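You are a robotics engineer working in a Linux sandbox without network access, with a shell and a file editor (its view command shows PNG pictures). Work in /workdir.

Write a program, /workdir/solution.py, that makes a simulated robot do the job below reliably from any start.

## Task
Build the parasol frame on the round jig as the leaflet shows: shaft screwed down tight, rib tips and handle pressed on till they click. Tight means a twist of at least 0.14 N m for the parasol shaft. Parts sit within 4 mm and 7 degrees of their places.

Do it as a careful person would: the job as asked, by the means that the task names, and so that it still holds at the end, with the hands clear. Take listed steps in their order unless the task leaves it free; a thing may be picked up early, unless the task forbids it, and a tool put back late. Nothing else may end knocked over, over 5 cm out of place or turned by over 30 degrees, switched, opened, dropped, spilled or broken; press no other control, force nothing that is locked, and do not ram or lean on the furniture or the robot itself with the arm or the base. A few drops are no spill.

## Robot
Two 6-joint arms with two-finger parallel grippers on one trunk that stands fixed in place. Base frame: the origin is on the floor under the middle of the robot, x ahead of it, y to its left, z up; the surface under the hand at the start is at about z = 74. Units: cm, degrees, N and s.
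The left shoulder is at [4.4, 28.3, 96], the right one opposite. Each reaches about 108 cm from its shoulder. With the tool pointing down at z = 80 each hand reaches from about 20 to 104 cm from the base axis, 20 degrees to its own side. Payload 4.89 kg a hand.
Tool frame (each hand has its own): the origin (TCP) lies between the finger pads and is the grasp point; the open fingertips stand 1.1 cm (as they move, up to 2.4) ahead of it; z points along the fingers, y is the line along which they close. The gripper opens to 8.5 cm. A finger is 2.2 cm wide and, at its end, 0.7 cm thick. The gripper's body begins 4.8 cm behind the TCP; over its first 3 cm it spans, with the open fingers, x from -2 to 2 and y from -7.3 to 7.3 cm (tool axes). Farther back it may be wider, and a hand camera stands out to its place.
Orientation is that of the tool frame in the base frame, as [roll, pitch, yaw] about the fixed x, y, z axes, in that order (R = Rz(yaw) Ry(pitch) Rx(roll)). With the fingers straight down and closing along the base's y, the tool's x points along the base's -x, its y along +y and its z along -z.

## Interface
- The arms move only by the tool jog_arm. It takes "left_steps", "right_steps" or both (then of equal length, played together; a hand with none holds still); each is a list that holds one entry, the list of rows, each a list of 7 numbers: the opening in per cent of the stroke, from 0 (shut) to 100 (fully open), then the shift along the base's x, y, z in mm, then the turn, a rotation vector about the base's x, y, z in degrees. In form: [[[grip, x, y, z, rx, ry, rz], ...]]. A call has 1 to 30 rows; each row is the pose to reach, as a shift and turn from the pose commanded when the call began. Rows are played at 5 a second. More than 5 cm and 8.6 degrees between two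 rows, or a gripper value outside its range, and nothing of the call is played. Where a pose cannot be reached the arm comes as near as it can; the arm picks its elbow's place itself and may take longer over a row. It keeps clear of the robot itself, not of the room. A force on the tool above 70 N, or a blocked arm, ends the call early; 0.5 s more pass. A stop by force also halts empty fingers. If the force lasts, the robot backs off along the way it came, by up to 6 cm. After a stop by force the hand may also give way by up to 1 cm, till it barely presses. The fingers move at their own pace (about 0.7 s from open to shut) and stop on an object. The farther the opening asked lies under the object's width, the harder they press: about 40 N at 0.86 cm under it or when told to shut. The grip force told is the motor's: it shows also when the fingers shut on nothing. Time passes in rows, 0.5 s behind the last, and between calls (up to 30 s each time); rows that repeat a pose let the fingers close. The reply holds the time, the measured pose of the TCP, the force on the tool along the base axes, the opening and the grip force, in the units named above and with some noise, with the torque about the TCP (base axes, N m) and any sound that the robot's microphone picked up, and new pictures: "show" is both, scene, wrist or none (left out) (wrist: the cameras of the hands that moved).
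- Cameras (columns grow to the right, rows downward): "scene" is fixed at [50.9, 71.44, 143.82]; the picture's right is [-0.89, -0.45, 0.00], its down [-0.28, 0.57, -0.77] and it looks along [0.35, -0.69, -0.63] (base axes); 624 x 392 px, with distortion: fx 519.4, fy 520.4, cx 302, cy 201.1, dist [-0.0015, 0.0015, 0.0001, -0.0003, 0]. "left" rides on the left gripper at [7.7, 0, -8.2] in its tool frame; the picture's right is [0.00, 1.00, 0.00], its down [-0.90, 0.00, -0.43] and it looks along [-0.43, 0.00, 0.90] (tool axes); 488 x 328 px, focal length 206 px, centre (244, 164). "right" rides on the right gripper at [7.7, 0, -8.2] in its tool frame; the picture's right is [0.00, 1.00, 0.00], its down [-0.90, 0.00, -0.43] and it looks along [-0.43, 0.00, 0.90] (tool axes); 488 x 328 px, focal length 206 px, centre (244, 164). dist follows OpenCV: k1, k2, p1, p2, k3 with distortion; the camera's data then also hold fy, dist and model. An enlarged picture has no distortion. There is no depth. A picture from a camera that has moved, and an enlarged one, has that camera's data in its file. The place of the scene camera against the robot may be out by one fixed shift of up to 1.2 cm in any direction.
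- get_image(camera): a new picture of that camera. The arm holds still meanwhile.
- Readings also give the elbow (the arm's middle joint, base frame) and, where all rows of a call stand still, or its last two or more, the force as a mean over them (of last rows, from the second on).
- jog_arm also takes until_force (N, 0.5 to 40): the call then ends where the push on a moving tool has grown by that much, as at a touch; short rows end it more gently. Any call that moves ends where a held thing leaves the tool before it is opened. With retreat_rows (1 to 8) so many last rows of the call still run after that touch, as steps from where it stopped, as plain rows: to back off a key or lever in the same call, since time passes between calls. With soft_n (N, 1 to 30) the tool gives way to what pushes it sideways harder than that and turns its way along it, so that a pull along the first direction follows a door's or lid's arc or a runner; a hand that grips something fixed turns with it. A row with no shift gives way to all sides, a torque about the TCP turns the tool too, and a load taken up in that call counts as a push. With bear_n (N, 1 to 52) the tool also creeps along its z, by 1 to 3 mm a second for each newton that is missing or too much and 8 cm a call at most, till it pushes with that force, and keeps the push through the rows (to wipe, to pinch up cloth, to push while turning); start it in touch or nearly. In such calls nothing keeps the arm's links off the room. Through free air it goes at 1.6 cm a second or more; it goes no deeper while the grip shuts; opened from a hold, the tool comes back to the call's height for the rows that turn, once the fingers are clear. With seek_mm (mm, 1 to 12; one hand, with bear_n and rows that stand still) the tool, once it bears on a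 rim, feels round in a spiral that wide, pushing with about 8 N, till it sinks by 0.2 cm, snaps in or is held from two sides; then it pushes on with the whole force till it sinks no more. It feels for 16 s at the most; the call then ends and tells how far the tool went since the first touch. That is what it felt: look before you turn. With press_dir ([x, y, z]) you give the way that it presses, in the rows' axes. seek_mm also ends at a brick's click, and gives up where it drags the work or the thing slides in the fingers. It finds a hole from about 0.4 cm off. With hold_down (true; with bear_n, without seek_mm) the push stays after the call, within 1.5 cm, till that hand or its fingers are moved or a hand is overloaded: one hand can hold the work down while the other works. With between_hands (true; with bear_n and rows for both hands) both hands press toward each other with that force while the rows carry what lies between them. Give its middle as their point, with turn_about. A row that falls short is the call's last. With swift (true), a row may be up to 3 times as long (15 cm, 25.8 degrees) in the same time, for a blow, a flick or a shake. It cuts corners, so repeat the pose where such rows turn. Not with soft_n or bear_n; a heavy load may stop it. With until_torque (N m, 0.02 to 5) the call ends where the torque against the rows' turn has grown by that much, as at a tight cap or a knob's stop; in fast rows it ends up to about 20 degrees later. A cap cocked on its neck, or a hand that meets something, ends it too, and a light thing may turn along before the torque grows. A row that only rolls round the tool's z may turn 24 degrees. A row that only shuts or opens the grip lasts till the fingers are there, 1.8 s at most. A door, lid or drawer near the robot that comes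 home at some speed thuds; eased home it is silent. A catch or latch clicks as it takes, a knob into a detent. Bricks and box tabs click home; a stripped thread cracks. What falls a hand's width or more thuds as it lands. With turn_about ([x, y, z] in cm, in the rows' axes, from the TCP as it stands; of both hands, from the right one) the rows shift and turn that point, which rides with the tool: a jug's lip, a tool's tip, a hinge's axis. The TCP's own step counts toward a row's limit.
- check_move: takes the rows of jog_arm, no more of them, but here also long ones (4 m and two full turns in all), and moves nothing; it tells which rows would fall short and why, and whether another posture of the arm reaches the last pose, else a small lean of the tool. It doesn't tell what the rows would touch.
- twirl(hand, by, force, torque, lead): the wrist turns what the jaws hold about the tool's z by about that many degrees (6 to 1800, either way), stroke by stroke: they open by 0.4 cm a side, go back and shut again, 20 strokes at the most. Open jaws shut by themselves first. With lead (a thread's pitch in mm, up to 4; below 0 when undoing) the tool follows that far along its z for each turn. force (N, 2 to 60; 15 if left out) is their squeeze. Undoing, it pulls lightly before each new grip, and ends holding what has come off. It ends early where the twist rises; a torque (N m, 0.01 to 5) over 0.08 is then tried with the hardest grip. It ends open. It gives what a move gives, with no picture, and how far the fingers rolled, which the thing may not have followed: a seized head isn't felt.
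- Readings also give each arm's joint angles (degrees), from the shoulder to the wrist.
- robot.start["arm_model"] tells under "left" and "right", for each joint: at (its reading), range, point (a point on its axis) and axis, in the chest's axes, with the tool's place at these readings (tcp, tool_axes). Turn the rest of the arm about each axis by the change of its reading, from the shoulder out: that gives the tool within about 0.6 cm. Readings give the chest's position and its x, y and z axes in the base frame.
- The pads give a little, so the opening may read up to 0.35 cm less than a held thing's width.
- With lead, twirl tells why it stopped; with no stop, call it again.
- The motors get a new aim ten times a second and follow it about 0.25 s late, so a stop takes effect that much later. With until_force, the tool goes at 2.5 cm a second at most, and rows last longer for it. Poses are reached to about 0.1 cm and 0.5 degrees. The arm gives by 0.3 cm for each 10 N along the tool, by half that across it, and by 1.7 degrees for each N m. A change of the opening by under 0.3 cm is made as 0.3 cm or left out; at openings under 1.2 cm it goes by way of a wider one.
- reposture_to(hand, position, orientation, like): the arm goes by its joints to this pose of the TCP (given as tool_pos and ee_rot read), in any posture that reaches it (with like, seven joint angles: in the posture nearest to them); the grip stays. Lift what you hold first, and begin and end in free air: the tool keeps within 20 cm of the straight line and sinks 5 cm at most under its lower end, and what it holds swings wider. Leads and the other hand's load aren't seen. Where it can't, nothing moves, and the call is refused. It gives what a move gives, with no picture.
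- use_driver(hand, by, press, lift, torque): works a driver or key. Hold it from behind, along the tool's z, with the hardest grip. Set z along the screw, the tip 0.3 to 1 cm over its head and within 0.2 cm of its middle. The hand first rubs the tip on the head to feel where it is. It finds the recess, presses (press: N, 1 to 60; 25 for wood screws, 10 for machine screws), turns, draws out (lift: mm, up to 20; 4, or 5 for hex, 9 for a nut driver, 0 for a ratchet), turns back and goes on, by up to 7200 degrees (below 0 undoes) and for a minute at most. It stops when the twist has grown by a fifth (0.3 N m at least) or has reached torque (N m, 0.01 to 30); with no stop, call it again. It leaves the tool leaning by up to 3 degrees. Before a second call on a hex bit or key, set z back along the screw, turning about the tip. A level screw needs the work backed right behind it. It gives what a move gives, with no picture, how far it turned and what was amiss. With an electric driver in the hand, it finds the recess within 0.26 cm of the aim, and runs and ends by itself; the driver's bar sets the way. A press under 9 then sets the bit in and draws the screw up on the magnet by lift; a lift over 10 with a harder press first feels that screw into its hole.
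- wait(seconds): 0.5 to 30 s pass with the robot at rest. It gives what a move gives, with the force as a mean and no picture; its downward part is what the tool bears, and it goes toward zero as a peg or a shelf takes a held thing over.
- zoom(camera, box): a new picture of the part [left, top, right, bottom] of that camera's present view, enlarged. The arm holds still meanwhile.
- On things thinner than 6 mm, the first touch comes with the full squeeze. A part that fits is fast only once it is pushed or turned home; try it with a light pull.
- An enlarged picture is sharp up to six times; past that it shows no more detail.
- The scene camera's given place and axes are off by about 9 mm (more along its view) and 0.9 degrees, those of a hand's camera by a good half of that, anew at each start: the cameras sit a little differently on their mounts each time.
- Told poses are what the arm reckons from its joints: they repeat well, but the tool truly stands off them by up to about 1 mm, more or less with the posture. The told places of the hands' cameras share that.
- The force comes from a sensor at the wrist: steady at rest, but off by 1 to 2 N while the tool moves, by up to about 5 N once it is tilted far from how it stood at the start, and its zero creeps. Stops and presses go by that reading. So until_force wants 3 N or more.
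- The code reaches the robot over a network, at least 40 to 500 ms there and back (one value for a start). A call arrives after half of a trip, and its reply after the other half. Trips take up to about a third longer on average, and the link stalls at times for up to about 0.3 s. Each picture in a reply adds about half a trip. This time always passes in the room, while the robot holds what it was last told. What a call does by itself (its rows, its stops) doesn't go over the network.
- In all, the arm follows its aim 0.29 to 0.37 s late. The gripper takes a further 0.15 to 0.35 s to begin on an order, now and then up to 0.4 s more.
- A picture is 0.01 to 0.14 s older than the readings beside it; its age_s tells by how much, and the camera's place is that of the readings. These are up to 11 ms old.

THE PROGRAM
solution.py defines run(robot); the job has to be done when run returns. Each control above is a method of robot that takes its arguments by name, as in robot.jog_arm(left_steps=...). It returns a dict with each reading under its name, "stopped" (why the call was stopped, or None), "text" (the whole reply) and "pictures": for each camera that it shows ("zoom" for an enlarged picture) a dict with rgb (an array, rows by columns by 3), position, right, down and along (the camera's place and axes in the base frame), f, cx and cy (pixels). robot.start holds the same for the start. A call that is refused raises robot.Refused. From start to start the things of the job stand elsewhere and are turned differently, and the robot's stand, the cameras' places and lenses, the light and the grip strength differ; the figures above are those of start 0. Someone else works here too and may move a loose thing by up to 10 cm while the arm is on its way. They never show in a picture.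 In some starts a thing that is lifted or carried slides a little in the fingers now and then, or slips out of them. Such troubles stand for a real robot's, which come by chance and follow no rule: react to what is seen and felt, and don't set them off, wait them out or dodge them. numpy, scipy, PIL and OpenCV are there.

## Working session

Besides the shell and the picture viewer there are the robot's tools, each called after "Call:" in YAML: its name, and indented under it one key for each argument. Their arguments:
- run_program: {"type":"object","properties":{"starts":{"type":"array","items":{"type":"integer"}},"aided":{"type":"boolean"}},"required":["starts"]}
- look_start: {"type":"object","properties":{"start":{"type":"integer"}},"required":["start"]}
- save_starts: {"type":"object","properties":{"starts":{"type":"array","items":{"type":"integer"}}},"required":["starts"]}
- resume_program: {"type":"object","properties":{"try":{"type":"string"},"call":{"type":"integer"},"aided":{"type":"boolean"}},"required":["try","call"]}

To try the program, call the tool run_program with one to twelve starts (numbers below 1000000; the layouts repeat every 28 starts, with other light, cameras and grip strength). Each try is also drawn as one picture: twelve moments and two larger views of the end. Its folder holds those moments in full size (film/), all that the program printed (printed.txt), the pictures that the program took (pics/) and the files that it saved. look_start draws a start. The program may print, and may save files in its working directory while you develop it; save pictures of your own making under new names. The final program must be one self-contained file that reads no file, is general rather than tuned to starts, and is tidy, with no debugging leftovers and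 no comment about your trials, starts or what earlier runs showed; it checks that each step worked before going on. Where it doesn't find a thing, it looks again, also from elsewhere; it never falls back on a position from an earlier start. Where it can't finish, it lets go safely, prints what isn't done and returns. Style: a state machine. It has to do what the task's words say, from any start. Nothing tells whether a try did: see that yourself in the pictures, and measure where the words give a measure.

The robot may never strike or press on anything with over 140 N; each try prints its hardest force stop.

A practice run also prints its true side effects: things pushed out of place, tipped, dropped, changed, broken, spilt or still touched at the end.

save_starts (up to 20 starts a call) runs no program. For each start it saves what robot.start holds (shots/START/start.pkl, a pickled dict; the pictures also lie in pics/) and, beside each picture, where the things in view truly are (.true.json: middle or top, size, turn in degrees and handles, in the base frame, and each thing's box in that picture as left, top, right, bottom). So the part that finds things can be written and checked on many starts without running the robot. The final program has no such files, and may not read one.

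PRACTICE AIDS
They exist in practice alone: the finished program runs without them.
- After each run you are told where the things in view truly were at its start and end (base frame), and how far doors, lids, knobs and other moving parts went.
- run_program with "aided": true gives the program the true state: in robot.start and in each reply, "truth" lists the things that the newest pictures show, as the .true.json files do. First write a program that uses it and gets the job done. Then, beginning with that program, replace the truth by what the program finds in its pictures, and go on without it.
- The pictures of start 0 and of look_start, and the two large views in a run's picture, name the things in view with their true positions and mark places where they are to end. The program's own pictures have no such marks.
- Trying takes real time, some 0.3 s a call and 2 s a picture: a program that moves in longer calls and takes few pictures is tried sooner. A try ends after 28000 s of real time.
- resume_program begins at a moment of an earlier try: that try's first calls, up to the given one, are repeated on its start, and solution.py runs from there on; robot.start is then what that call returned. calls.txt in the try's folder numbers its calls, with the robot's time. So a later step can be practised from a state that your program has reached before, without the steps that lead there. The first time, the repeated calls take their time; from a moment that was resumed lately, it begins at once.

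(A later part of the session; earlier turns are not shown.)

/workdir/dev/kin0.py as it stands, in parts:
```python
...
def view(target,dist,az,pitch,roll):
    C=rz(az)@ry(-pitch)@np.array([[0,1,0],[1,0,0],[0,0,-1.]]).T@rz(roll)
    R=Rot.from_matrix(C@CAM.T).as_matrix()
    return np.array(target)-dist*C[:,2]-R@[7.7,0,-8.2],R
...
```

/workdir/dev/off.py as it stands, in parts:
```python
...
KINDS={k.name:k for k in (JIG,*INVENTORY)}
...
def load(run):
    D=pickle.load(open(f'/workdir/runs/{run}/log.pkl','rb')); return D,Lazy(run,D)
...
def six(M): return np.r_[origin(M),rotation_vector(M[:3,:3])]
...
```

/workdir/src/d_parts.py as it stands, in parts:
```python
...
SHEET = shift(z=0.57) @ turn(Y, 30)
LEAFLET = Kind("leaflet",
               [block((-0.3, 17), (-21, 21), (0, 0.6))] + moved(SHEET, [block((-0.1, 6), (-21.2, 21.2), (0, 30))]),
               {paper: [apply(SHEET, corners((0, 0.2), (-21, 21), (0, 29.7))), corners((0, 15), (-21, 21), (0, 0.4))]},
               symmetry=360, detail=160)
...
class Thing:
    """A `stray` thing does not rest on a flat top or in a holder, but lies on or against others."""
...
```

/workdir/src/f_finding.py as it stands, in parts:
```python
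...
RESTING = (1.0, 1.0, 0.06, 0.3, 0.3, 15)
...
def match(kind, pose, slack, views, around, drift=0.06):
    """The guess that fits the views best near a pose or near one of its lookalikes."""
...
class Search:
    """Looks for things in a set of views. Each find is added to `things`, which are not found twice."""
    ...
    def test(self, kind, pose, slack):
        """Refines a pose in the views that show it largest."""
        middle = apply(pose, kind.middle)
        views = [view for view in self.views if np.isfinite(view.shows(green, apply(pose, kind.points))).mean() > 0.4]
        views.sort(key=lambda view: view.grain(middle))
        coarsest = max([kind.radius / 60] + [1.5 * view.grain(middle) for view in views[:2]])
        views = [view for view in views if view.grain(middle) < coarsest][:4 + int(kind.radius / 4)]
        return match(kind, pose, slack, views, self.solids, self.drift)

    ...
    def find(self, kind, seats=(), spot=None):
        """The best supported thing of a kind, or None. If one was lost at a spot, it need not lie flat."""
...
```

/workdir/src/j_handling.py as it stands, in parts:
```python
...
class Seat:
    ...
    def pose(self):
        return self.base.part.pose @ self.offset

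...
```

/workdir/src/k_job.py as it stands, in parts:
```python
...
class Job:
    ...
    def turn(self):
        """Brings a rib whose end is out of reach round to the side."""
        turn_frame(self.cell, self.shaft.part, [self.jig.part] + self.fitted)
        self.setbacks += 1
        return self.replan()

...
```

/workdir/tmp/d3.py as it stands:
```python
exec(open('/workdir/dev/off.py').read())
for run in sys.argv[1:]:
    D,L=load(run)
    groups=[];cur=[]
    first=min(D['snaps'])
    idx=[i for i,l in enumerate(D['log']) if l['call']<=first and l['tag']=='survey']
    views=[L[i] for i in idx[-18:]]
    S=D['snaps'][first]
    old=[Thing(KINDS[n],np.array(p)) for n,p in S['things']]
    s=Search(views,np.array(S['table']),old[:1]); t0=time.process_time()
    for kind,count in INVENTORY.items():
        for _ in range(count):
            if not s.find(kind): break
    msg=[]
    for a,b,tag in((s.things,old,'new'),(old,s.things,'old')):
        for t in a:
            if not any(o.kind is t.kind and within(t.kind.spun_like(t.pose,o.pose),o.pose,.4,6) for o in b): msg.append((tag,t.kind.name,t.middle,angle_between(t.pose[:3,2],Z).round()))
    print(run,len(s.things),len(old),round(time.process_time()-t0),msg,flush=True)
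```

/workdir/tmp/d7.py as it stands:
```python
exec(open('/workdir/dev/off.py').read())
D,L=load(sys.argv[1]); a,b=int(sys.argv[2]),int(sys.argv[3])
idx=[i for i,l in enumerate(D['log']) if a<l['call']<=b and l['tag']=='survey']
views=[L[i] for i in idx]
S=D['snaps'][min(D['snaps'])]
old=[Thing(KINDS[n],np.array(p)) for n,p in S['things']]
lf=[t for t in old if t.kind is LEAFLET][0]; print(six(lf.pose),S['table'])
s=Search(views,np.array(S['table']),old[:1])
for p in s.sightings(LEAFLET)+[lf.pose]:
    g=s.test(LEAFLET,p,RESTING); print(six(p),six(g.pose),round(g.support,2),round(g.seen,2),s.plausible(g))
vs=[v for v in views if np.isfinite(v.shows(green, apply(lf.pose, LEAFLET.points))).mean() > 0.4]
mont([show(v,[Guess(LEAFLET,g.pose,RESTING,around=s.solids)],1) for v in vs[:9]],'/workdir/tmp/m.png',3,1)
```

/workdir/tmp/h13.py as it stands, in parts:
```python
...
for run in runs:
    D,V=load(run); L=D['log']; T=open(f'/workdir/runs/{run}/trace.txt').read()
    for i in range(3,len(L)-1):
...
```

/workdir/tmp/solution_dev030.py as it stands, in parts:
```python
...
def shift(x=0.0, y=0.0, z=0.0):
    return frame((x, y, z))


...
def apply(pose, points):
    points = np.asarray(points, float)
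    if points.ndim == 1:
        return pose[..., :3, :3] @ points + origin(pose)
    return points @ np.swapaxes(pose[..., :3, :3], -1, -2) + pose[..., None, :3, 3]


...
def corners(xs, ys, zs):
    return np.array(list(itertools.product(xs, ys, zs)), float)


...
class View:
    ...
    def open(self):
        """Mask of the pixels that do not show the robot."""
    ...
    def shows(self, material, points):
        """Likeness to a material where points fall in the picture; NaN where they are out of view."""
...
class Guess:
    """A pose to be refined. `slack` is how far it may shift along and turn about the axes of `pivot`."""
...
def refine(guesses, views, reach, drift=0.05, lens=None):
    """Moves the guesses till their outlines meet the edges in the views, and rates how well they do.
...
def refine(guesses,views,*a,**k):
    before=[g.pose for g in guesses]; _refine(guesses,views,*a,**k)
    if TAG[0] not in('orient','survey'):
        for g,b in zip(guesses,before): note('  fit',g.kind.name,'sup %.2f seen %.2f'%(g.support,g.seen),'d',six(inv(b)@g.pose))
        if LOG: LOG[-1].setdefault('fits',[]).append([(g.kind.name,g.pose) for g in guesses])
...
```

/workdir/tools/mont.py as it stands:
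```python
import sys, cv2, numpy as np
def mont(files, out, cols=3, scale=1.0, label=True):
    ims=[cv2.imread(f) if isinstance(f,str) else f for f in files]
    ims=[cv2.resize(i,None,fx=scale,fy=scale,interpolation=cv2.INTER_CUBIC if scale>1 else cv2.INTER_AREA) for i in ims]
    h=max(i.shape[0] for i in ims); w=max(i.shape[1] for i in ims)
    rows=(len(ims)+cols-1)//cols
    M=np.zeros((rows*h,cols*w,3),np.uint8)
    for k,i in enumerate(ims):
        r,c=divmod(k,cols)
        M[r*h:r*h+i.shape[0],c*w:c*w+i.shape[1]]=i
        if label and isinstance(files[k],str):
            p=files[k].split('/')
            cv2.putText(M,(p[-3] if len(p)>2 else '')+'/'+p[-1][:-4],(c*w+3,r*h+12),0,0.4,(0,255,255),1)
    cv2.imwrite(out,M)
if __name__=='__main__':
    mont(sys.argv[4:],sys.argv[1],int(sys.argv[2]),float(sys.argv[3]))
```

View /workdir/tmp/m2.png

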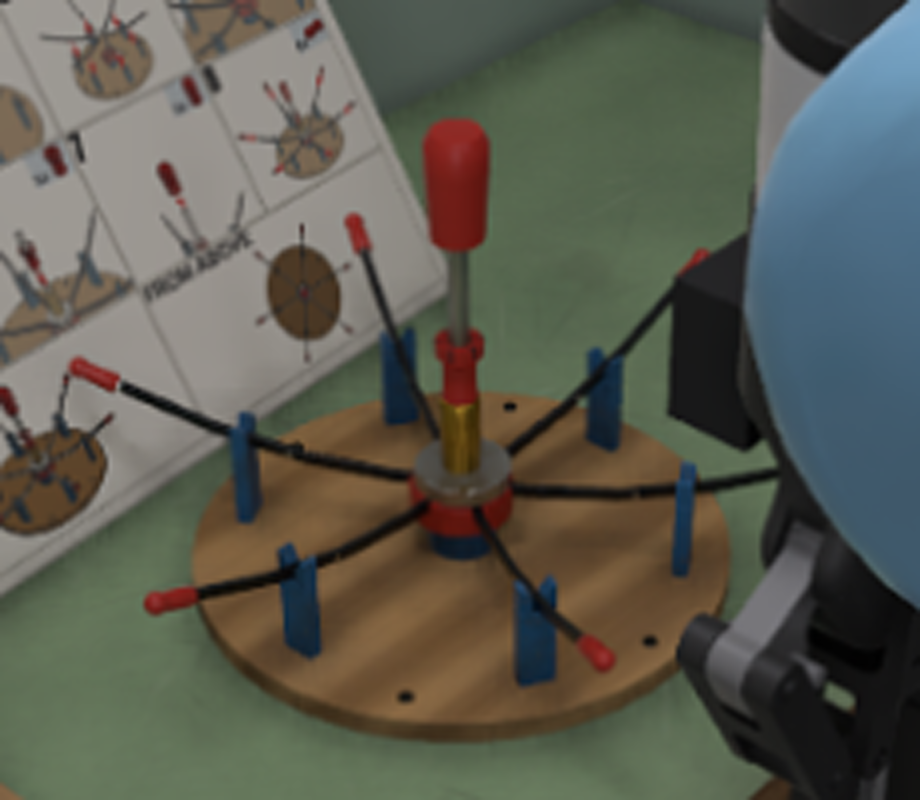

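View /workdir/tmp/m.png

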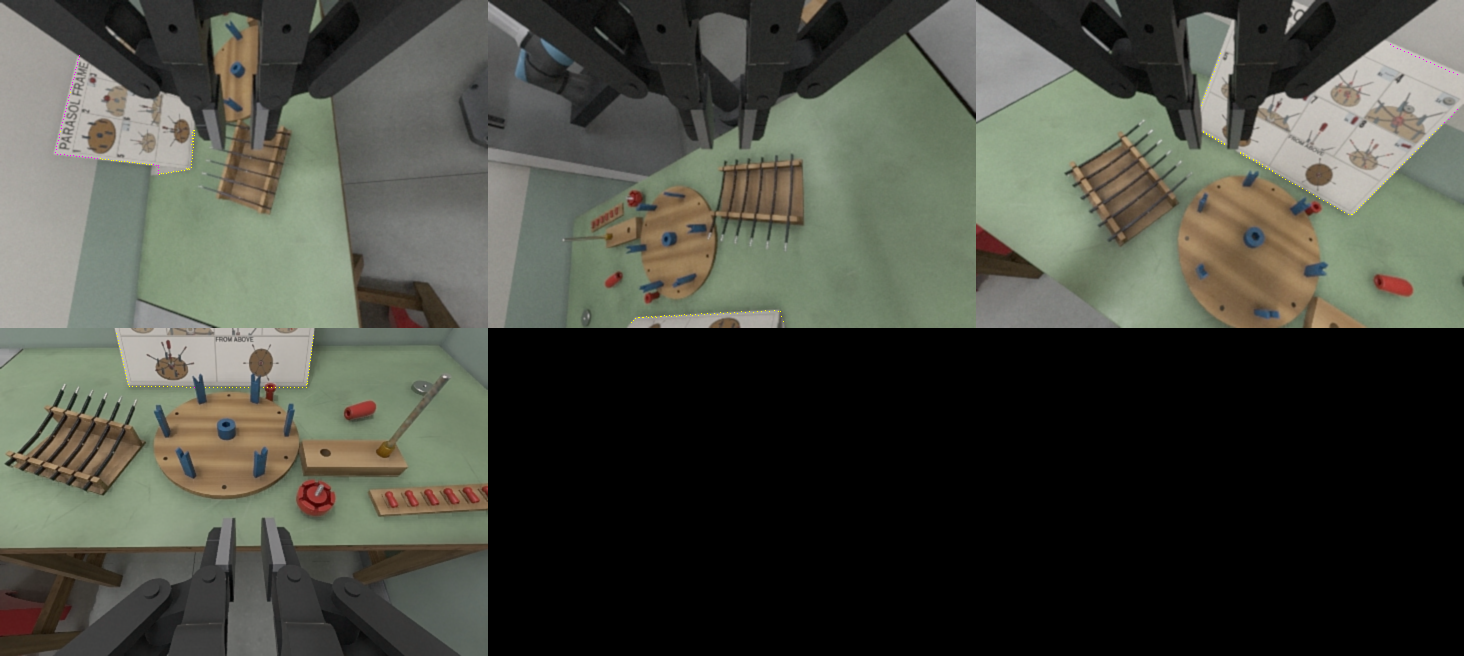

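```bash
cd /workdir && grep -c "found leaflet None" runs/0{39,40,42}_*/trace.txt | grep -v ':0' ; cat > tmp/d8.py <<'E'
exec(open('/workdir/dev/off.py').read())
import re
for run in sys.argv[1:]:
    D,L=load(run)
    T=open(f'/workdir/runs/{run}/trace.txt').read().split('\n')
    heads=[(i,l) for i,l in enumerate(T) if re.match('[A-Z]',l)]
    out=[]
    for (i,l),(j,m) in zip(heads,heads[1:]):
        if not l.startswith('SURVEY'): continue
        a,b=int(l.split()[2]),int(m.split()[2])
        missed=any('found leaflet None' in x for x in T[i:j])
        if not missed and out: continue
        views=[L[k] for k,x in enumerate(D['log']) if a<x['call']<=b and x['tag']=='survey']
        if len(views)<18: continue
        later=[c for c in D['snaps'] if c>=b] or [max(D['snaps'])]
        S=D['snaps'][min(later)]
        old=[Thing(KINDS[n],np.array(p)) for n,p in S['things']]
        lf=[t for t in old if t.kind is LEAFLET][0]
        s=Search(views,np.array(S['table']),old[:1]); t0=time.process_time()
        t=s.find(LEAFLET)
        out.append((a,'M' if missed else '',t and six(inv(lf.pose)@t.pose)[[0,1,5]].round(1).tolist(),round(time.process_time()-t0,1)))
    print(run,out,flush=True)
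E
tools/e <<'E'
sub('d_','''               symmetry=360, detail=160)


def carried''','''               symmetry=360, lookalikes=tuple(shift(y=y) for y in (-16, -12, -8, -4, 4, 8, 12, 16)), detail=160)


def carried''')
sub('f_','if first.rating > 0.25]','if first.rating > 0.18]')
E
cd runs; R=$(ls -d 039_* 040_* 042_*); cd ..; export OMP_NUM_THREADS=1; (timeout 560 python3 tmp/d8.py $(echo "$R" | head -18) > tmp/o1.txt 2>&1 &) ; timeout 560 python3 tmp/d8.py $(echo "$R" | tail -18) > tmp/o2.txt 2>&1; sleep 10; cat tmp/o1.txt tmp/o2.txt
```

```text
runs/039_start103/trace.txt:1
runs/039_start105/trace.txt:1
runs/039_start107/trace.txt:1
runs/040_start128/trace.txt:3
runs/040_start130/trace.txt:1
runs/040_start133/trace.txt:2
runs/040_start135/trace.txt:2
runs/040_start138/trace.txt:1
runs/042_start140/trace.txt:3
runs/042_start142/trace.txt:1
runs/042_start147/trace.txt:1
runs/042_start148/trace.txt:1
runs/042_start149/trace.txt:1
runs/042_start150/trace.txt:4
039_start102 [(46, '', [0.0, -0.0, 0.0], 4.7)]
039_start103 [(41, '', [0.0, -0.0, 0.0], 4.5), (732, 'M', None, 2.2)]
039_start104 [(47, '', [-2.5, 0.5, -3.4], 3.3)]
039_start105 [(46, '', [-2.7, -0.0, 1.2], 4.5), (287, 'M', None, 2.3)]
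039_start106 [(47, '', [-0.0, -0.0, -0.1], 3.5)]
039_start107 [(47, '', [-2.8, -0.0, -0.0], 5.8), (89, 'M', None, 2.2)]
039_start108 [(40, '', [0.0, -0.0, 0.0], 3.5)]
039_start109 [(44, '', [-2.4, 0.5, -5.4], 3.9)]
039_start110 [(42, '', [-2.8, 0.1, -0.0], 4.8)]
039_start111 [(44, '', [-0.0, -0.1, 0.1], 3.3)]
039_start126 [(42, '', [-2.6, 0.0, -1.0], 4.9)]
039_start127 [(42, '', [0.0, -0.0, -0.0], 5.0)]
040_start128 [(43, '', [0.0, -0.0, 0.0], 4.2), (344, 'M', [-0.3, -0.1, 0.2], 3.8), (429, 'M', None, 2.7), (515, 'M', [0.1, -0.1, -0.5], 3.9)]
040_start129 [(46, '', [-2.4, -0.0, 0.6], 4.7)]
040_start130 [(46, '', [0.0, 0.0, 0.0], 4.5), (256, 'M', None, 2.3)]
040_start131 [(41, '', [-0.0, 0.0, 0.0], 7.3)]
040_start132 [(49, '', [-2.7, 0.8, -3.6], 6.0)]
040_start133 [(43, '', [-2.8, -0.0, -0.0], 6.2), (83, 'M', [-0.3, 0.0, -1.1], 4.2), (278, 'M', None, 2.2)]
040_start134 [(47, '', [-0.0, 0.0, -0.0], 4.4)]
040_start135 [(47, '', [-2.6, -0.4, -0.2], 4.2), (123, 'M', None, 1.6), (351, 'M', None, 2.7)]
040_start136 [(40, '', [0.1, 0.0, -0.2], 3.6)]
040_start137 [(45, '', [-2.4, 0.6, -5.6], 4.3)]
040_start138 [(45, '', [-2.8, 0.1, 0.8], 4.3), (556, 'M', [0.0, -0.6, 0.2], 2.4)]
040_start139 [(43, '', [0.1, -0.0, -0.0], 2.9)]
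042_start140 [(43, 'M', [-0.3, -0.0, -0.8], 2.8), (78, 'M', [-0.0, -0.4, -1.1], 2.6), (428, 'M', [0.2, -0.0, 1.0], 4.1)]
042_start141 [(47, '', [0.2, 0.3, -0.1], 5.9)]
042_start142 [(42, '', [-2.7, 0.1, 0.1], 5.1), (329, 'M', [0.0, -0.1, -0.3], 3.8)]
042_start143 [(43, '', [-2.6, 0.1, -1.4], 5.6)]
042_start144 [(42, '', [0.2, -0.1, -0.0], 3.8)]
042_start145 [(44, '', [-2.3, 0.5, -3.2], 5.3)]
042_start146 [(44, '', [-0.0, -0.0, 0.2], 4.3)]
042_start147 [(46, '', [-0.1, 0.0, 0.1], 5.2), (867, 'M', None, 4.1)]
042_start148 [(46, '', [-2.8, 0.0, -0.1], 5.5), (88, 'M', [-0.0, -0.0, -0.5], 3.0)]
042_start149 [(44, '', [0.1, 0.1, -0.3], 3.6), (303, 'M', None, 2.5)]
042_start150 [(42, '', [-2.7, 0.1, 0.8], 5.6), (857, 'M', None, 2.8), (905, 'M', None, 2.9), (1032, 'M', None, 2.2), (1235, 'M', None, 3.0)]
042_start151 [(40, '', [-2.8, 0.0, -0.5], 4.7)]
```

```bash
cd /workdir && export OMP_NUM_THREADS=1; for x in "039_start107 89 135" "039_start105 287 335" "040_start130 256 300" "040_start135 123 170" "042_start150 857 904" "042_start149 303 345" "040_start133 278 320"; do echo $x; timeout 100 python3 tmp/d7.py $x | awk 'NR==1 || $0 ~ /True/' | cut -c1-130; done
```

```text
039_start107 89 135
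[98.73 -2.01 74.05  0.13 -0.12 -1.28] [[61.5, -64.0, 73.97795840361927], [119.5, 56.0, 73.97795840361927]]
[95.74 -1.95 73.98  0.    0.   -2.26] [98.52 -2.08 73.99 -0.11 -0.   -1.76] 0.75 0.32 True
[110.75  -2.61  73.98   0.     0.   177.26] [ 112.91   -2.43   73.99    0.05    0.01 -179.13] 0.26 0.51 True
[ 109.5    -2.01   73.98   -0.     -0.   -176.3 ] [ 109.65   -1.82   73.98    0.01    0.   -170.26] 0.14 0.54 True
[94.5  -2.92 73.98  0.    0.    3.22] [95.46 -3.81 73.98 -0.01 -0.01  7.61] 0.21 0.4 True
[112.73  -5.02  73.98   0.     0.   164.37] [113.6   -2.6   73.99   0.04  -0.06 178.53] 0.53 0.9 True
[98.73 -2.01 74.05  0.13 -0.12 -1.28] [98.5  -2.02 74.06  0.03 -0.08 -1.88] 0.78 0.32 True
039_start105 287 335
[ 99.32 -10.88  74.07   0.1    0.01   5.62] [[61.5, -69.0, 73.97714154466573], [120.0, 51.0, 73.97714154466573]]
[ 97.04 -11.09  73.98   0.     0.     6.45] [ 99.18 -10.83  74.     0.13  -0.     5.6 ] 0.77 0.48 True
[ 111.96   -9.34   73.98   -0.     -0.   -173.07] [ 112.11   -8.84   73.98    0.01   -0.   -168.18] 0.3 0.07 True
[ 99.32 -10.88  74.07   0.1    0.01   5.62] [ 99.11 -10.79  74.13   0.33   0.05   5.73] 0.85 0.48 True
040_start130 256 300
[103.25  -2.26  73.98  -0.03  -0.16  -1.77] [[66.5, -59.0, 73.97632943283331], [125.0, 61.0, 73.97632943283331]]
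[100.49  -3.7   73.98   0.     0.    -2.26] [103.56  -2.34  73.99  -0.13   0.01  -1.94] 0.75 0.67 True
[115.75  -4.11  73.98   0.     0.   177.26] [118.55  -3.04  73.99  -0.02   0.11 178.06] 0.51 0.76 True
[101.65  10.05  73.98   0.     0.   -11.93] [103.31   9.95  73.98   0.02  -0.02  -8.43] 0.13 0.77 True
[115.92   7.55  73.98   0.     0.   170.81] [116.76   6.73  73.98  -0.01  -0.03 160.84] 0.09 0.85 True
[106.37  11.28  73.98   0.     0.   -28.04] [106.01  10.31  73.97   0.01  -0.   -17.49] 0.06 0.6 True
[119.35   4.16  73.98   0.     0.   151.48] [119.45   4.51  73.97   0.    -0.   153.51] 0.08 0.58 True
[103.25  -2.26  73.98  -0.03  -0.16  -1.77] [103.58  -2.34  74.    -0.17  -0.11  -1.93] 0.76 0.67 True
040_start135 123 170
[98.6  -1.67 74.02  0.18  0.02 -1.12] [[61.5, -64.0, 73.98629664674097], [119.5, 56.0, 73.98629664674097]]
[96.99 -1.7  73.99  0.    0.   -2.26] [96.99 -1.7  73.99  0.    0.   -2.26] 0.0 0.0 True
[111.75  -2.36  73.99   0.     0.   177.26] [113.44  -2.44  73.99  -0.03  -0.05 176.89] 0.66 0.11 True
[95.32 -1.11 73.99  0.    0.   -8.71] [ 95.63  -0.89  73.99  -0.     0.   -11.36] 0.33 0.17 True
[110.17  -3.2   73.99   0.     0.   170.81] [110.15  -3.92  73.98   0.01  -0.02 167.97] 0.23 0.13 True
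[98.6  -1.67 74.02  0.18  0.02 -1.12] [98.58 -1.93 74.03  0.17  0.02 -1.39] 0.98 0.15 True
042_start150 857 904
[104.22   0.16  74.01  -0.09  -0.05   4.44] [[66.5, -69.0, 73.94788613886071], [125.0, 51.0, 73.94788613886071]]
[104.22   0.16  74.01  -0.09  -0.05   4.44] [104.66   0.24  74.06  -0.22   0.04   4.49] 0.75 0.96 True
042_start149 303 345
[104.77   3.04  74.04   0.02  -0.02   0.63] [[66.5, -59.0, 74.00431527793307], [125.0, 61.0, 74.00431527793307]]
[122.1    9.41  74.     0.     0.   151.48] [122.11   9.93  74.01   0.    -0.02 150.88] 0.09 1.02 True
[115.97   1.22  74.     0.     0.   174.04] [ 120.21    0.92   74.05   -0.08    0.03 -179.61] 0.37 1.27 True
[104.77   3.04  74.04   0.02  -0.02   0.63] [105.14   3.29  74.12   0.24   0.1    0.58] 0.86 0.89 True
040_start133 278 320
[ 99.37 -10.85  74.07   0.01   0.09   7.11] [[61.5, -69.0, 73.94867132486618], [119.5, 51.0, 73.94867132486618]]
[ 111.96   -9.34   73.95   -0.     -0.   -173.07] [ 111.96   -9.34   73.95   -0.     -0.   -173.07] 0.0 0.0 True
[ 97.04 -11.09  73.95   0.     0.     6.45] [ 98.99 -10.25  73.94  -0.12  -0.03   5.7 ] 0.85 0.51 True
[ 99.37 -10.85  74.07   0.01   0.09   7.11] [ 98.9  -10.85  74.1    0.29   0.12   6.1 ] 0.9 0.49 True
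```

```bash
cd /workdir && tools/e <<'E'
sub('d_','''               symmetry=360, lookalikes=tuple(shift(y=y) for y in (-16, -12, -8, -4, 4, 8, 12, 16)), detail=160)
''','''               symmetry=360, detail=160,
               lookalikes=(shift(15) @ turn(Z, 180), *(shift(y=y) for y in (-15, -10, -5, 5, 10, 15))))
''')
sub('f_','''        middle = apply(pose, kind.middle)
        views = [view for view in self.views if np.isfinite(view.shows(green, apply(pose, kind.points))).mean() > 0.4]
''','''        middle, share = apply(pose, kind.middle), min(0.4, 5 / kind.radius)
        views = [view for view in self.views if np.isfinite(view.shows(green, apply(pose, kind.points))).mean() > share]
''')
E
cd runs; R=$(ls -d 039_* 040_* 042_*); cd ..; export OMP_NUM_THREADS=1; (timeout 560 python3 tmp/d8.py $(echo "$R" | head -20) > tmp/o1.txt 2>&1 &) ; timeout 560 python3 tmp/d8.py $(echo "$R" | tail -16) > tmp/o2.txt 2>&1; sleep 10; cat tmp/o1.txt tmp/o2.txt
```

```text
039_start102 [(46, '', [0.2, -0.0, 0.4], 8.1)]
039_start103 [(41, '', [0.0, 0.0, -0.0], 7.0), (732, 'M', [0.3, 0.2, -0.4], 6.0)]
039_start104 [(47, '', [-2.3, 0.6, -3.6], 7.0)]
039_start105 [(46, '', [-2.7, -0.1, 1.4], 9.4), (287, 'M', [-0.1, 0.2, 0.1], 5.2)]
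039_start106 [(47, '', [-0.1, -0.1, -0.3], 7.5)]
039_start107 [(47, '', [-2.7, 0.0, 0.1], 9.7), (89, 'M', [-0.1, -0.0, -0.2], 7.5)]
039_start108 [(40, '', [0.3, 0.1, -0.3], 7.6)]
039_start109 [(44, '', [-2.4, 0.5, -5.6], 5.6)]
039_start110 [(42, '', [-2.6, 0.1, 0.0], 8.0)]
039_start111 [(44, '', [-0.0, -0.0, 0.1], 5.4)]
039_start126 [(42, '', [-2.5, 0.0, -1.2], 6.4)]
039_start127 [(42, '', [0.2, 0.0, 0.2], 7.2)]
040_start128 [(43, '', [0.1, 0.0, 0.0], 5.8), (344, 'M', [-0.2, -0.1, -0.0], 5.3), (429, 'M', [0.1, -0.1, -0.5], 6.0), (515, 'M', [0.2, -0.1, -0.2], 5.4)]
040_start129 [(46, '', [-2.4, 0.0, 0.7], 6.0)]
040_start130 [(46, '', [0.3, 0.1, 0.1], 7.3), (256, 'M', [0.4, -0.1, 0.1], 6.0)]
040_start131 [(41, '', [0.1, 0.0, 0.0], 9.5)]
040_start132 [(49, '', [-2.7, 0.9, -3.6], 8.2)]
040_start133 [(43, '', [-2.8, -0.1, 0.0], 9.7), (83, 'M', [-0.3, 0.0, -1.5], 6.3), (278, 'M', [-0.3, 0.2, -1.0], 5.4)]
040_start134 [(47, '', [-0.1, 0.1, 0.2], 6.9)]
040_start136 [(40, '', [0.2, 0.0, 0.1], 6.3)]
040_start137 [(45, '', [-2.3, 0.6, -5.6], 7.1)]
040_start138 [(45, '', [-2.6, 0.2, 0.9], 7.8), (556, 'M', [-0.0, -0.1, -0.2], 6.8)]
040_start139 [(43, '', [0.3, -0.1, 0.0], 4.8)]
042_start140 [(43, 'M', [-0.1, -0.0, -1.0], 4.3), (78, 'M', [-0.0, 0.1, -0.1], 4.8), (428, 'M', [0.1, -0.1, -0.2], 6.4)]
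042_start141 [(47, '', [0.3, 0.3, 0.1], 9.1)]
042_start142 [(42, '', [-2.6, 0.0, -0.1], 7.5), (329, 'M', [0.3, -0.2, 0.2], 5.4)]
042_start143 [(43, '', [-2.6, 0.0, -1.4], 9.8)]
042_start144 [(42, '', [0.3, -0.1, 0.1], 7.7)]
042_start145 [(44, '', [-2.2, 0.4, -3.4], 7.3)]
042_start146 [(44, '', [-0.0, 0.0, 0.2], 8.0)]
042_start147 [(46, '', [-0.1, 0.0, 0.4], 9.0), (867, 'M', None, 8.6)]
042_start148 [(46, '', [-2.7, -0.0, -0.5], 9.0), (88, 'M', [0.0, -0.0, -0.4], 5.4)]
042_start149 [(44, '', [0.1, 0.1, -0.3], 4.8), (303, 'M', [0.2, 0.3, 0.2], 3.7)]
042_start150 [(42, '', [-2.4, -0.0, 0.8], 7.9), (857, 'M', None, 4.5), (905, 'M', [-0.1, -0.1, 0.6], 7.8), (1032, 'M', None, 4.7), (1235, 'M', None, 5.9)]
042_start151 [(40, '', [-2.7, 0.0, -0.3], 8.4)]
```

```bash
cd /workdir && cat > tmp/d9.py <<'E'
exec(open('/workdir/dev/off.py').read())
import re
BOARD=replace(LEAFLET,shapes={paper:LEAFLET.shapes[paper][:1]})
for run in sys.argv[1:]:
    D,L=load(run)
    first=min(D['snaps'])
    idx=[i for i,l in enumerate(D['log']) if l['call']<=first and l['tag']=='survey']
    views=[L[i] for i in idx[-18:]]
    S=D['snaps'][first]
    old=[Thing(KINDS[n],np.array(p)) for n,p in S['things']]
    lf=[t for t in old if t.kind is LEAFLET][0]
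    s=Search(views,np.array(S['table']),old[:1])
    t=s.find(LEAFLET)
    idx=[i for i,l in enumerate(D['log']) if l['call']>first and l['tag']=='survey'][:40]
    allv=views+[L[i] for i in idx]
    g=Guess(BOARD,lf.pose,(1,1,.5,1,2,3),around=[x for o in old if o is not lf for x in o.solids]); refine([g],allv,1.0); refine([g],allv,.3)
    def off(p): return [round(apply(inv(g.pose@SHEET)@p@SHEET,[0,y,h])[0],2) for y,h in((-10,10),(10,10),(0,25))]
    print(run,round(g.support,2),six(g.pose)[2:5],'old',np.array(off(lf.pose)),'new',np.array(off(t.pose)),flush=True)
E
export OMP_NUM_THREADS=1; (timeout 500 python3 tmp/d9.py 039_start102 039_start108 040_start130 040_start139 042_start141 042_start140 042_start147 042_start146 > tmp/o1.txt 2>&1 &) ; timeout 500 python3 tmp/d9.py 042_start144 039_start127 040_start136 042_start150 042_start142 042_start143 042_start148 042_start149 042_start151 > tmp/o2.txt 2>&1; sleep 3; cat tmp/o1.txt tmp/o2.txt
```

```text
039_start102 0.86 [73.97 -0.17  0.07] old [0.04 0.08 0.  ] new [0.27 0.14 0.18]
039_start108 0.79 [74.08  0.25  0.16] old [0.07 0.06 0.02] new [0.3  0.36 0.31]
040_start130 0.84 [74.04 -0.04 -0.15] old [0.05 0.05 0.05] new [0.35 0.28 0.37]
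040_start139 0.89 [74.06 -0.12 -0.28] old [0.05 0.11 0.13] new [0.28 0.31 0.4 ]
042_start141 0.89 [73.97  0.01 -0.33] old [0.08 0.04 0.13] new [0.34 0.23 0.38]
042_start140 0.93 [74.08 -0.12 -0.14] old [0.62 0.28 0.52] new [0.48 0.49 0.58]
042_start147 0.87 [74.02 -0.15 -0.28] old [0.24 0.32 0.38] new [0.2  0.1  0.33]
042_start146 0.86 [73.95 -0.08 -0.23] old [0.11 0.2  0.23] new [0.16 0.17 0.27]
040_start135 [(47, '', [-2.6, -0.4, -0.3], 8.1), (123, 'M', [0.1, -0.2, -1.2], 6.5), (351, 'M', [0.1, -0.3, 0.3], 7.5)]
042_start144 0.88 [73.99 -0.05 -0.31] old [0.01 0.01 0.07] new [0.21 0.19 0.3 ]
039_start127 0.92 [74.    0.05 -0.57] old [-0.    0.09  0.17] new [0.2  0.21 0.38]
040_start136 0.88 [73.86 -0.08 -0.41] old [-0.01 -0.01  0.09] new [0.13 0.09 0.27]
042_start150 0.91 [74.   -0.03 -0.17] old [0.24 0.32 0.31] new [0.44 0.28 0.47]
042_start142 0.92 [74.08 -0.1  -0.07] old [0.25 0.24 0.24] new [0.24 0.19 0.26]
042_start143 0.92 [73.98  0.   -0.02] old [0.49 0.2  0.35] new [0.26 0.44 0.36]
042_start148 0.91 [74.01 -0.1  -0.13] old [0.3  0.2  0.24] new [0.22 0.32 0.3 ]
042_start149 0.93 [74.03 -0.02 -0.2 ] old [0.25 0.05 0.2 ] new [0.33 0.16 0.3 ]
042_start151 0.86 [73.92 -0.26  0.07] old [0.53 0.33 0.4 ] new [0.5  0.32 0.4 ]
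```

```bash
cd /workdir && cat > tmp/d10.py <<'E'
exec(open('/workdir/dev/off.py').read())
BOARD=replace(LEAFLET,shapes={paper:LEAFLET.shapes[paper][:1]})
for run in sys.argv[1:]:
    D,L=load(run)
    first=min(D['snaps'])
    idx=[i for i,l in enumerate(D['log']) if l['call']<=first and l['tag']=='survey']
    views=[L[i] for i in idx[-18:]]
    S=D['snaps'][first]
    old=[Thing(KINDS[n],np.array(p)) for n,p in S['things']]
    lf=[t for t in old if t.kind is LEAFLET][0]
    s=Search(views,np.array(S['table']),old[:1])
    idx=[i for i,l in enumerate(D['log']) if l['call']>first and l['tag']=='survey'][:40]
    allv=views+[L[i] for i in idx]
    g=Guess(BOARD,lf.pose,(1,1,.5,1,2,3),around=[x for o in old if o is not lf for x in o.solids]); refine([g],allv,1.0); refine([g],allv,.3)
    def off(p): return [round(apply(inv(g.pose@SHEET)@p@SHEET,[0,y,h])[0],2) for y,h in((-10,10),(10,10))]
    out=[]
    for back in (15,15.5,16,16.5):
        K=replace(LEAFLET,lookalikes=(),shapes={paper:[LEAFLET.shapes[paper][0],corners((0,back),(-21,21),(0,.4))]})
        t=s.test(K,shift(-2)@lf.pose,RESTING); out.append(f'{back} {np.array(off(t.pose))} {t.support:.2f}')
    print(run,*out,flush=True)
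E
export OMP_NUM_THREADS=1; (timeout 500 python3 tmp/d10.py 039_start108 040_start130 042_start141 042_start140 042_start147  > tmp/o3.txt 2>&1 &) ; timeout 500 python3 tmp/d10.py 042_start144 042_start150 042_start142 042_start143 042_start148 042_start151 > tmp/o2.txt 2>&1; sleep 3; cat tmp/o3.txt tmp/o2.txt
```

```text
039_start108 15 [0.29 0.31] 0.76 15.5 [0.29 0.3 ] 0.76 16 [0.28 0.32] 0.76 16.5 [0.29 0.31] 0.76
040_start130 15 [0.27 0.25] 0.81 15.5 [0.27 0.23] 0.79 16 [0.27 0.23] 0.79 16.5 [0.27 0.25] 0.80
042_start141 15 [0.31 0.28] 0.79 15.5 [0.31 0.29] 0.78 16 [0.31 0.28] 0.80 16.5 [0.31 0.27] 0.79
042_start140 15 [0.57 0.23] 0.87 15.5 [0.56 0.23] 0.87 16 [0.55 0.23] 0.88 16.5 [0.56 0.23] 0.88
042_start147 15 [0.22 0.25] 0.74 15.5 [0.23 0.24] 0.75 16 [0.21 0.23] 0.75 16.5 [0.31 0.34] 0.79
042_start144 15 [0.32 0.28] 0.73 15.5 [0.32 0.28] 0.72 16 [0.33 0.27] 0.74 16.5 [0.32 0.27] 0.73
042_start150 15 [0.39 0.3 ] 0.88 15.5 [0.41 0.31] 0.87 16 [0.4 0.3] 0.88 16.5 [0.41 0.32] 0.88
042_start142 15 [0.22 0.25] 0.79 15.5 [0.22 0.25] 0.80 16 [0.22 0.25] 0.80 16.5 [0.22 0.26] 0.80
042_start143 15 [0.33 0.3 ] 0.84 15.5 [0.35 0.31] 0.84 16 [0.34 0.31] 0.83 16.5 [0.34 0.31] 0.84
042_start148 15 [0.2  0.28] 0.79 15.5 [0.21 0.27] 0.78 16 [0.21 0.26] 0.79 16.5 [0.21 0.27] 0.79
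042_start151 15 [0.46 0.37] 0.81 15.5 [0.47 0.37] 0.80 16 [0.5  0.36] 0.79 16.5 [0.5  0.35] 0.78
```

```bash
cd /workdir && sed -i 's/for back in (15,15.5,16,16.5)/for back in (0.3,0.6,1.2,None)/; s/shapes={paper:\[LEAFLET.shapes\[paper\]\[0\],corners((0,back),(-21,21),(0,.4))\]})/shapes={paper:[LEAFLET.shapes[paper][0]]+([corners((back,15),(-21,21),(0,.4))] if back else [])})/' tmp/d10.py
export OMP_NUM_THREADS=1; (timeout 500 python3 tmp/d10.py 039_start108 040_start130 042_start141 042_start140 042_start147  > tmp/o3.txt 2>&1 &) ; timeout 500 python3 tmp/d10.py 042_start144 042_start150 042_start142 042_start143 042_start148 042_start151 > tmp/o2.txt 2>&1; sleep 3; cat tmp/o3.txt tmp/o2.txt
```

```text
039_start108 0.3 [0.04 0.06] 0.85 0.6 [0.03 0.04] 0.87 1.2 [0.03 0.05] 0.84 None [0.05 0.06] 0.77
040_start130 0.3 [0.1  0.05] 0.89 0.6 [0.1  0.05] 0.84 1.2 [0.1  0.05] 0.93 None [0.11 0.03] 0.97
042_start141 0.3 [0.06 0.02] 0.89 0.6 [0.07 0.04] 0.90 1.2 [0.09 0.02] 0.95 None [0.09 0.03] 0.97
042_start140 0.3 [0.24 0.07] 0.82 0.6 [ 0.05 -0.03] 0.92 1.2 [ 0.05 -0.01] 0.95 None [ 0.05 -0.01] 0.97
042_start147 0.3 [0.03 0.02] 0.83 0.6 [-0.05 -0.  ] 0.84 1.2 [-0.02 -0.  ] 0.87 None [-0.03 -0.01] 0.84
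042_start144 0.3 [ 0.04 -0.01] 0.83 0.6 [-0.03 -0.02] 0.81 1.2 [-0. -0.] 0.86 None [-0.   -0.01] 0.87
042_start150 0.3 [0.04 0.04] 0.84 0.6 [0.   0.03] 0.90 1.2 [0.   0.02] 0.90 None [0.   0.04] 0.82
042_start142 0.3 [0.04 0.01] 0.84 0.6 [0.02 0.01] 0.88 1.2 [0.03 0.01] 0.91 None [0.01 0.03] 0.97
042_start143 0.3 [ 0.11 -0.04] 0.90 0.6 [ 0.04 -0.19] 0.87 1.2 [ 0.03 -0.03] 0.88 None [ 0.03 -0.01] 0.92
042_start148 0.3 [ 0.   -0.03] 0.80 0.6 [-0.02 -0.05] 0.85 1.2 [-0.02 -0.04] 0.89 None [-0.01 -0.03] 0.94
042_start151 0.3 [0.06 0.1 ] 0.86 0.6 [-0.05 -0.06] 0.88 1.2 [-0.07 -0.08] 0.84 None [-0.06 -0.04] 0.88
```

```bash
cd /workdir && tools/e <<'E'
sub('d_','corners((0, 15), (-21, 21), (0, 0.4))','corners((1, 15), (-21, 21), (0, 0.4))')
E
cd runs; R=$(ls -d 040_* 042_*); cd ..; export OMP_NUM_THREADS=1; (timeout 570 python3 tmp/d3.py $(echo "$R" | head -12) > tmp/o1.txt 2>&1 &) ; timeout 570 python3 tmp/d3.py $(echo "$R" | tail -12) > tmp/o2.txt 2>&1; sleep 8; cat tmp/o1.txt tmp/o2.txt
```

```text
040_start128 22 22 32 [('new', 'rib tip', array([ 77.07, -36.48,  75.24]), np.float64(89.0)), ('old', 'rib tip', array([ 77.01, -36.53,  75.25]), np.float64(89.0))]
040_start129 22 22 34 []
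040_start130 22 22 31 []
040_start131 22 22 31 [('new', 'rib tip', array([ 74.23, -58.29,  75.31]), np.float64(91.0)), ('old', 'rib tip', array([ 74.3 , -58.55,  75.29]), np.float64(89.0))]
040_start132 22 22 30 [('new', 'leaflet', array([106.91,   5.96,  87.12]), np.float64(0.0)), ('old', 'leaflet', array([107.32,   5.71,  87.16]), np.float64(0.0))]
040_start133 22 22 31 [('new', 'leaflet', array([106.11, -10.05,  87.1 ]), np.float64(0.0)), ('new', 'rib tip', array([ 67.83, -48.9 ,  75.31]), np.float64(91.0)), ('old', 'leaflet', array([106.84,  -9.92,  87.21]), np.float64(0.0)), ('old', 'rib tip', array([ 67.69, -48.92,  75.29]), np.float64(89.0))]
040_start134 22 22 31 [('new', 'leaflet', array([106.32,  -0.05,  87.21]), np.float64(0.0)), ('old', 'leaflet', array([106.7 ,  -0.18,  87.23]), np.float64(0.0))]
040_start135 22 22 32 [('new', 'leaflet', array([105.75,  -2.09,  87.17]), np.float64(0.0)), ('new', 'rib tip', array([ 69.87, -36.95,  75.22]), np.float64(89.0)), ('old', 'leaflet', array([106.11,  -1.86,  87.17]), np.float64(0.0)), ('old', 'rib tip', array([ 69.78, -36.95,  75.23]), np.float64(89.0))]
040_start136 22 22 29 []
040_start137 22 22 31 [('new', 'leaflet', array([112.91,  -7.33,  87.09]), np.float64(0.0)), ('old', 'leaflet', array([113.32,  -7.34,  87.11]), np.float64(0.0))]
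040_start138 22 22 33 []
040_start139 22 22 30 []
042_start140 22 22 33 [('new', 'leaflet', array([106.68,   3.78,  87.2 ]), np.float64(0.0)), ('old', 'leaflet', array([107.18,   3.71,  87.23]), np.float64(0.0))]
042_start141 22 22 34 []
042_start142 22 22 33 []
042_start143 22 22 34 []
042_start144 22 22 29 []
042_start145 22 22 33 []
042_start146 22 22 31 [('new', 'rib tip', array([ 72.18, -45.9 ,  75.28]), np.float64(91.0)), ('old', 'rib tip', array([ 72.09, -45.93,  75.27]), np.float64(89.0))]
042_start147 22 22 34 []
042_start148 22 22 29 []
042_start149 22 22 28 []
042_start150 22 22 30 []
042_start151 22 22 32 [('new', 'leaflet', array([111.03,  -5.93,  87.07]), np.float64(0.0)), ('old', 'leaflet', array([111.56,  -5.93,  87.12]), np.float64(0.0))]
```

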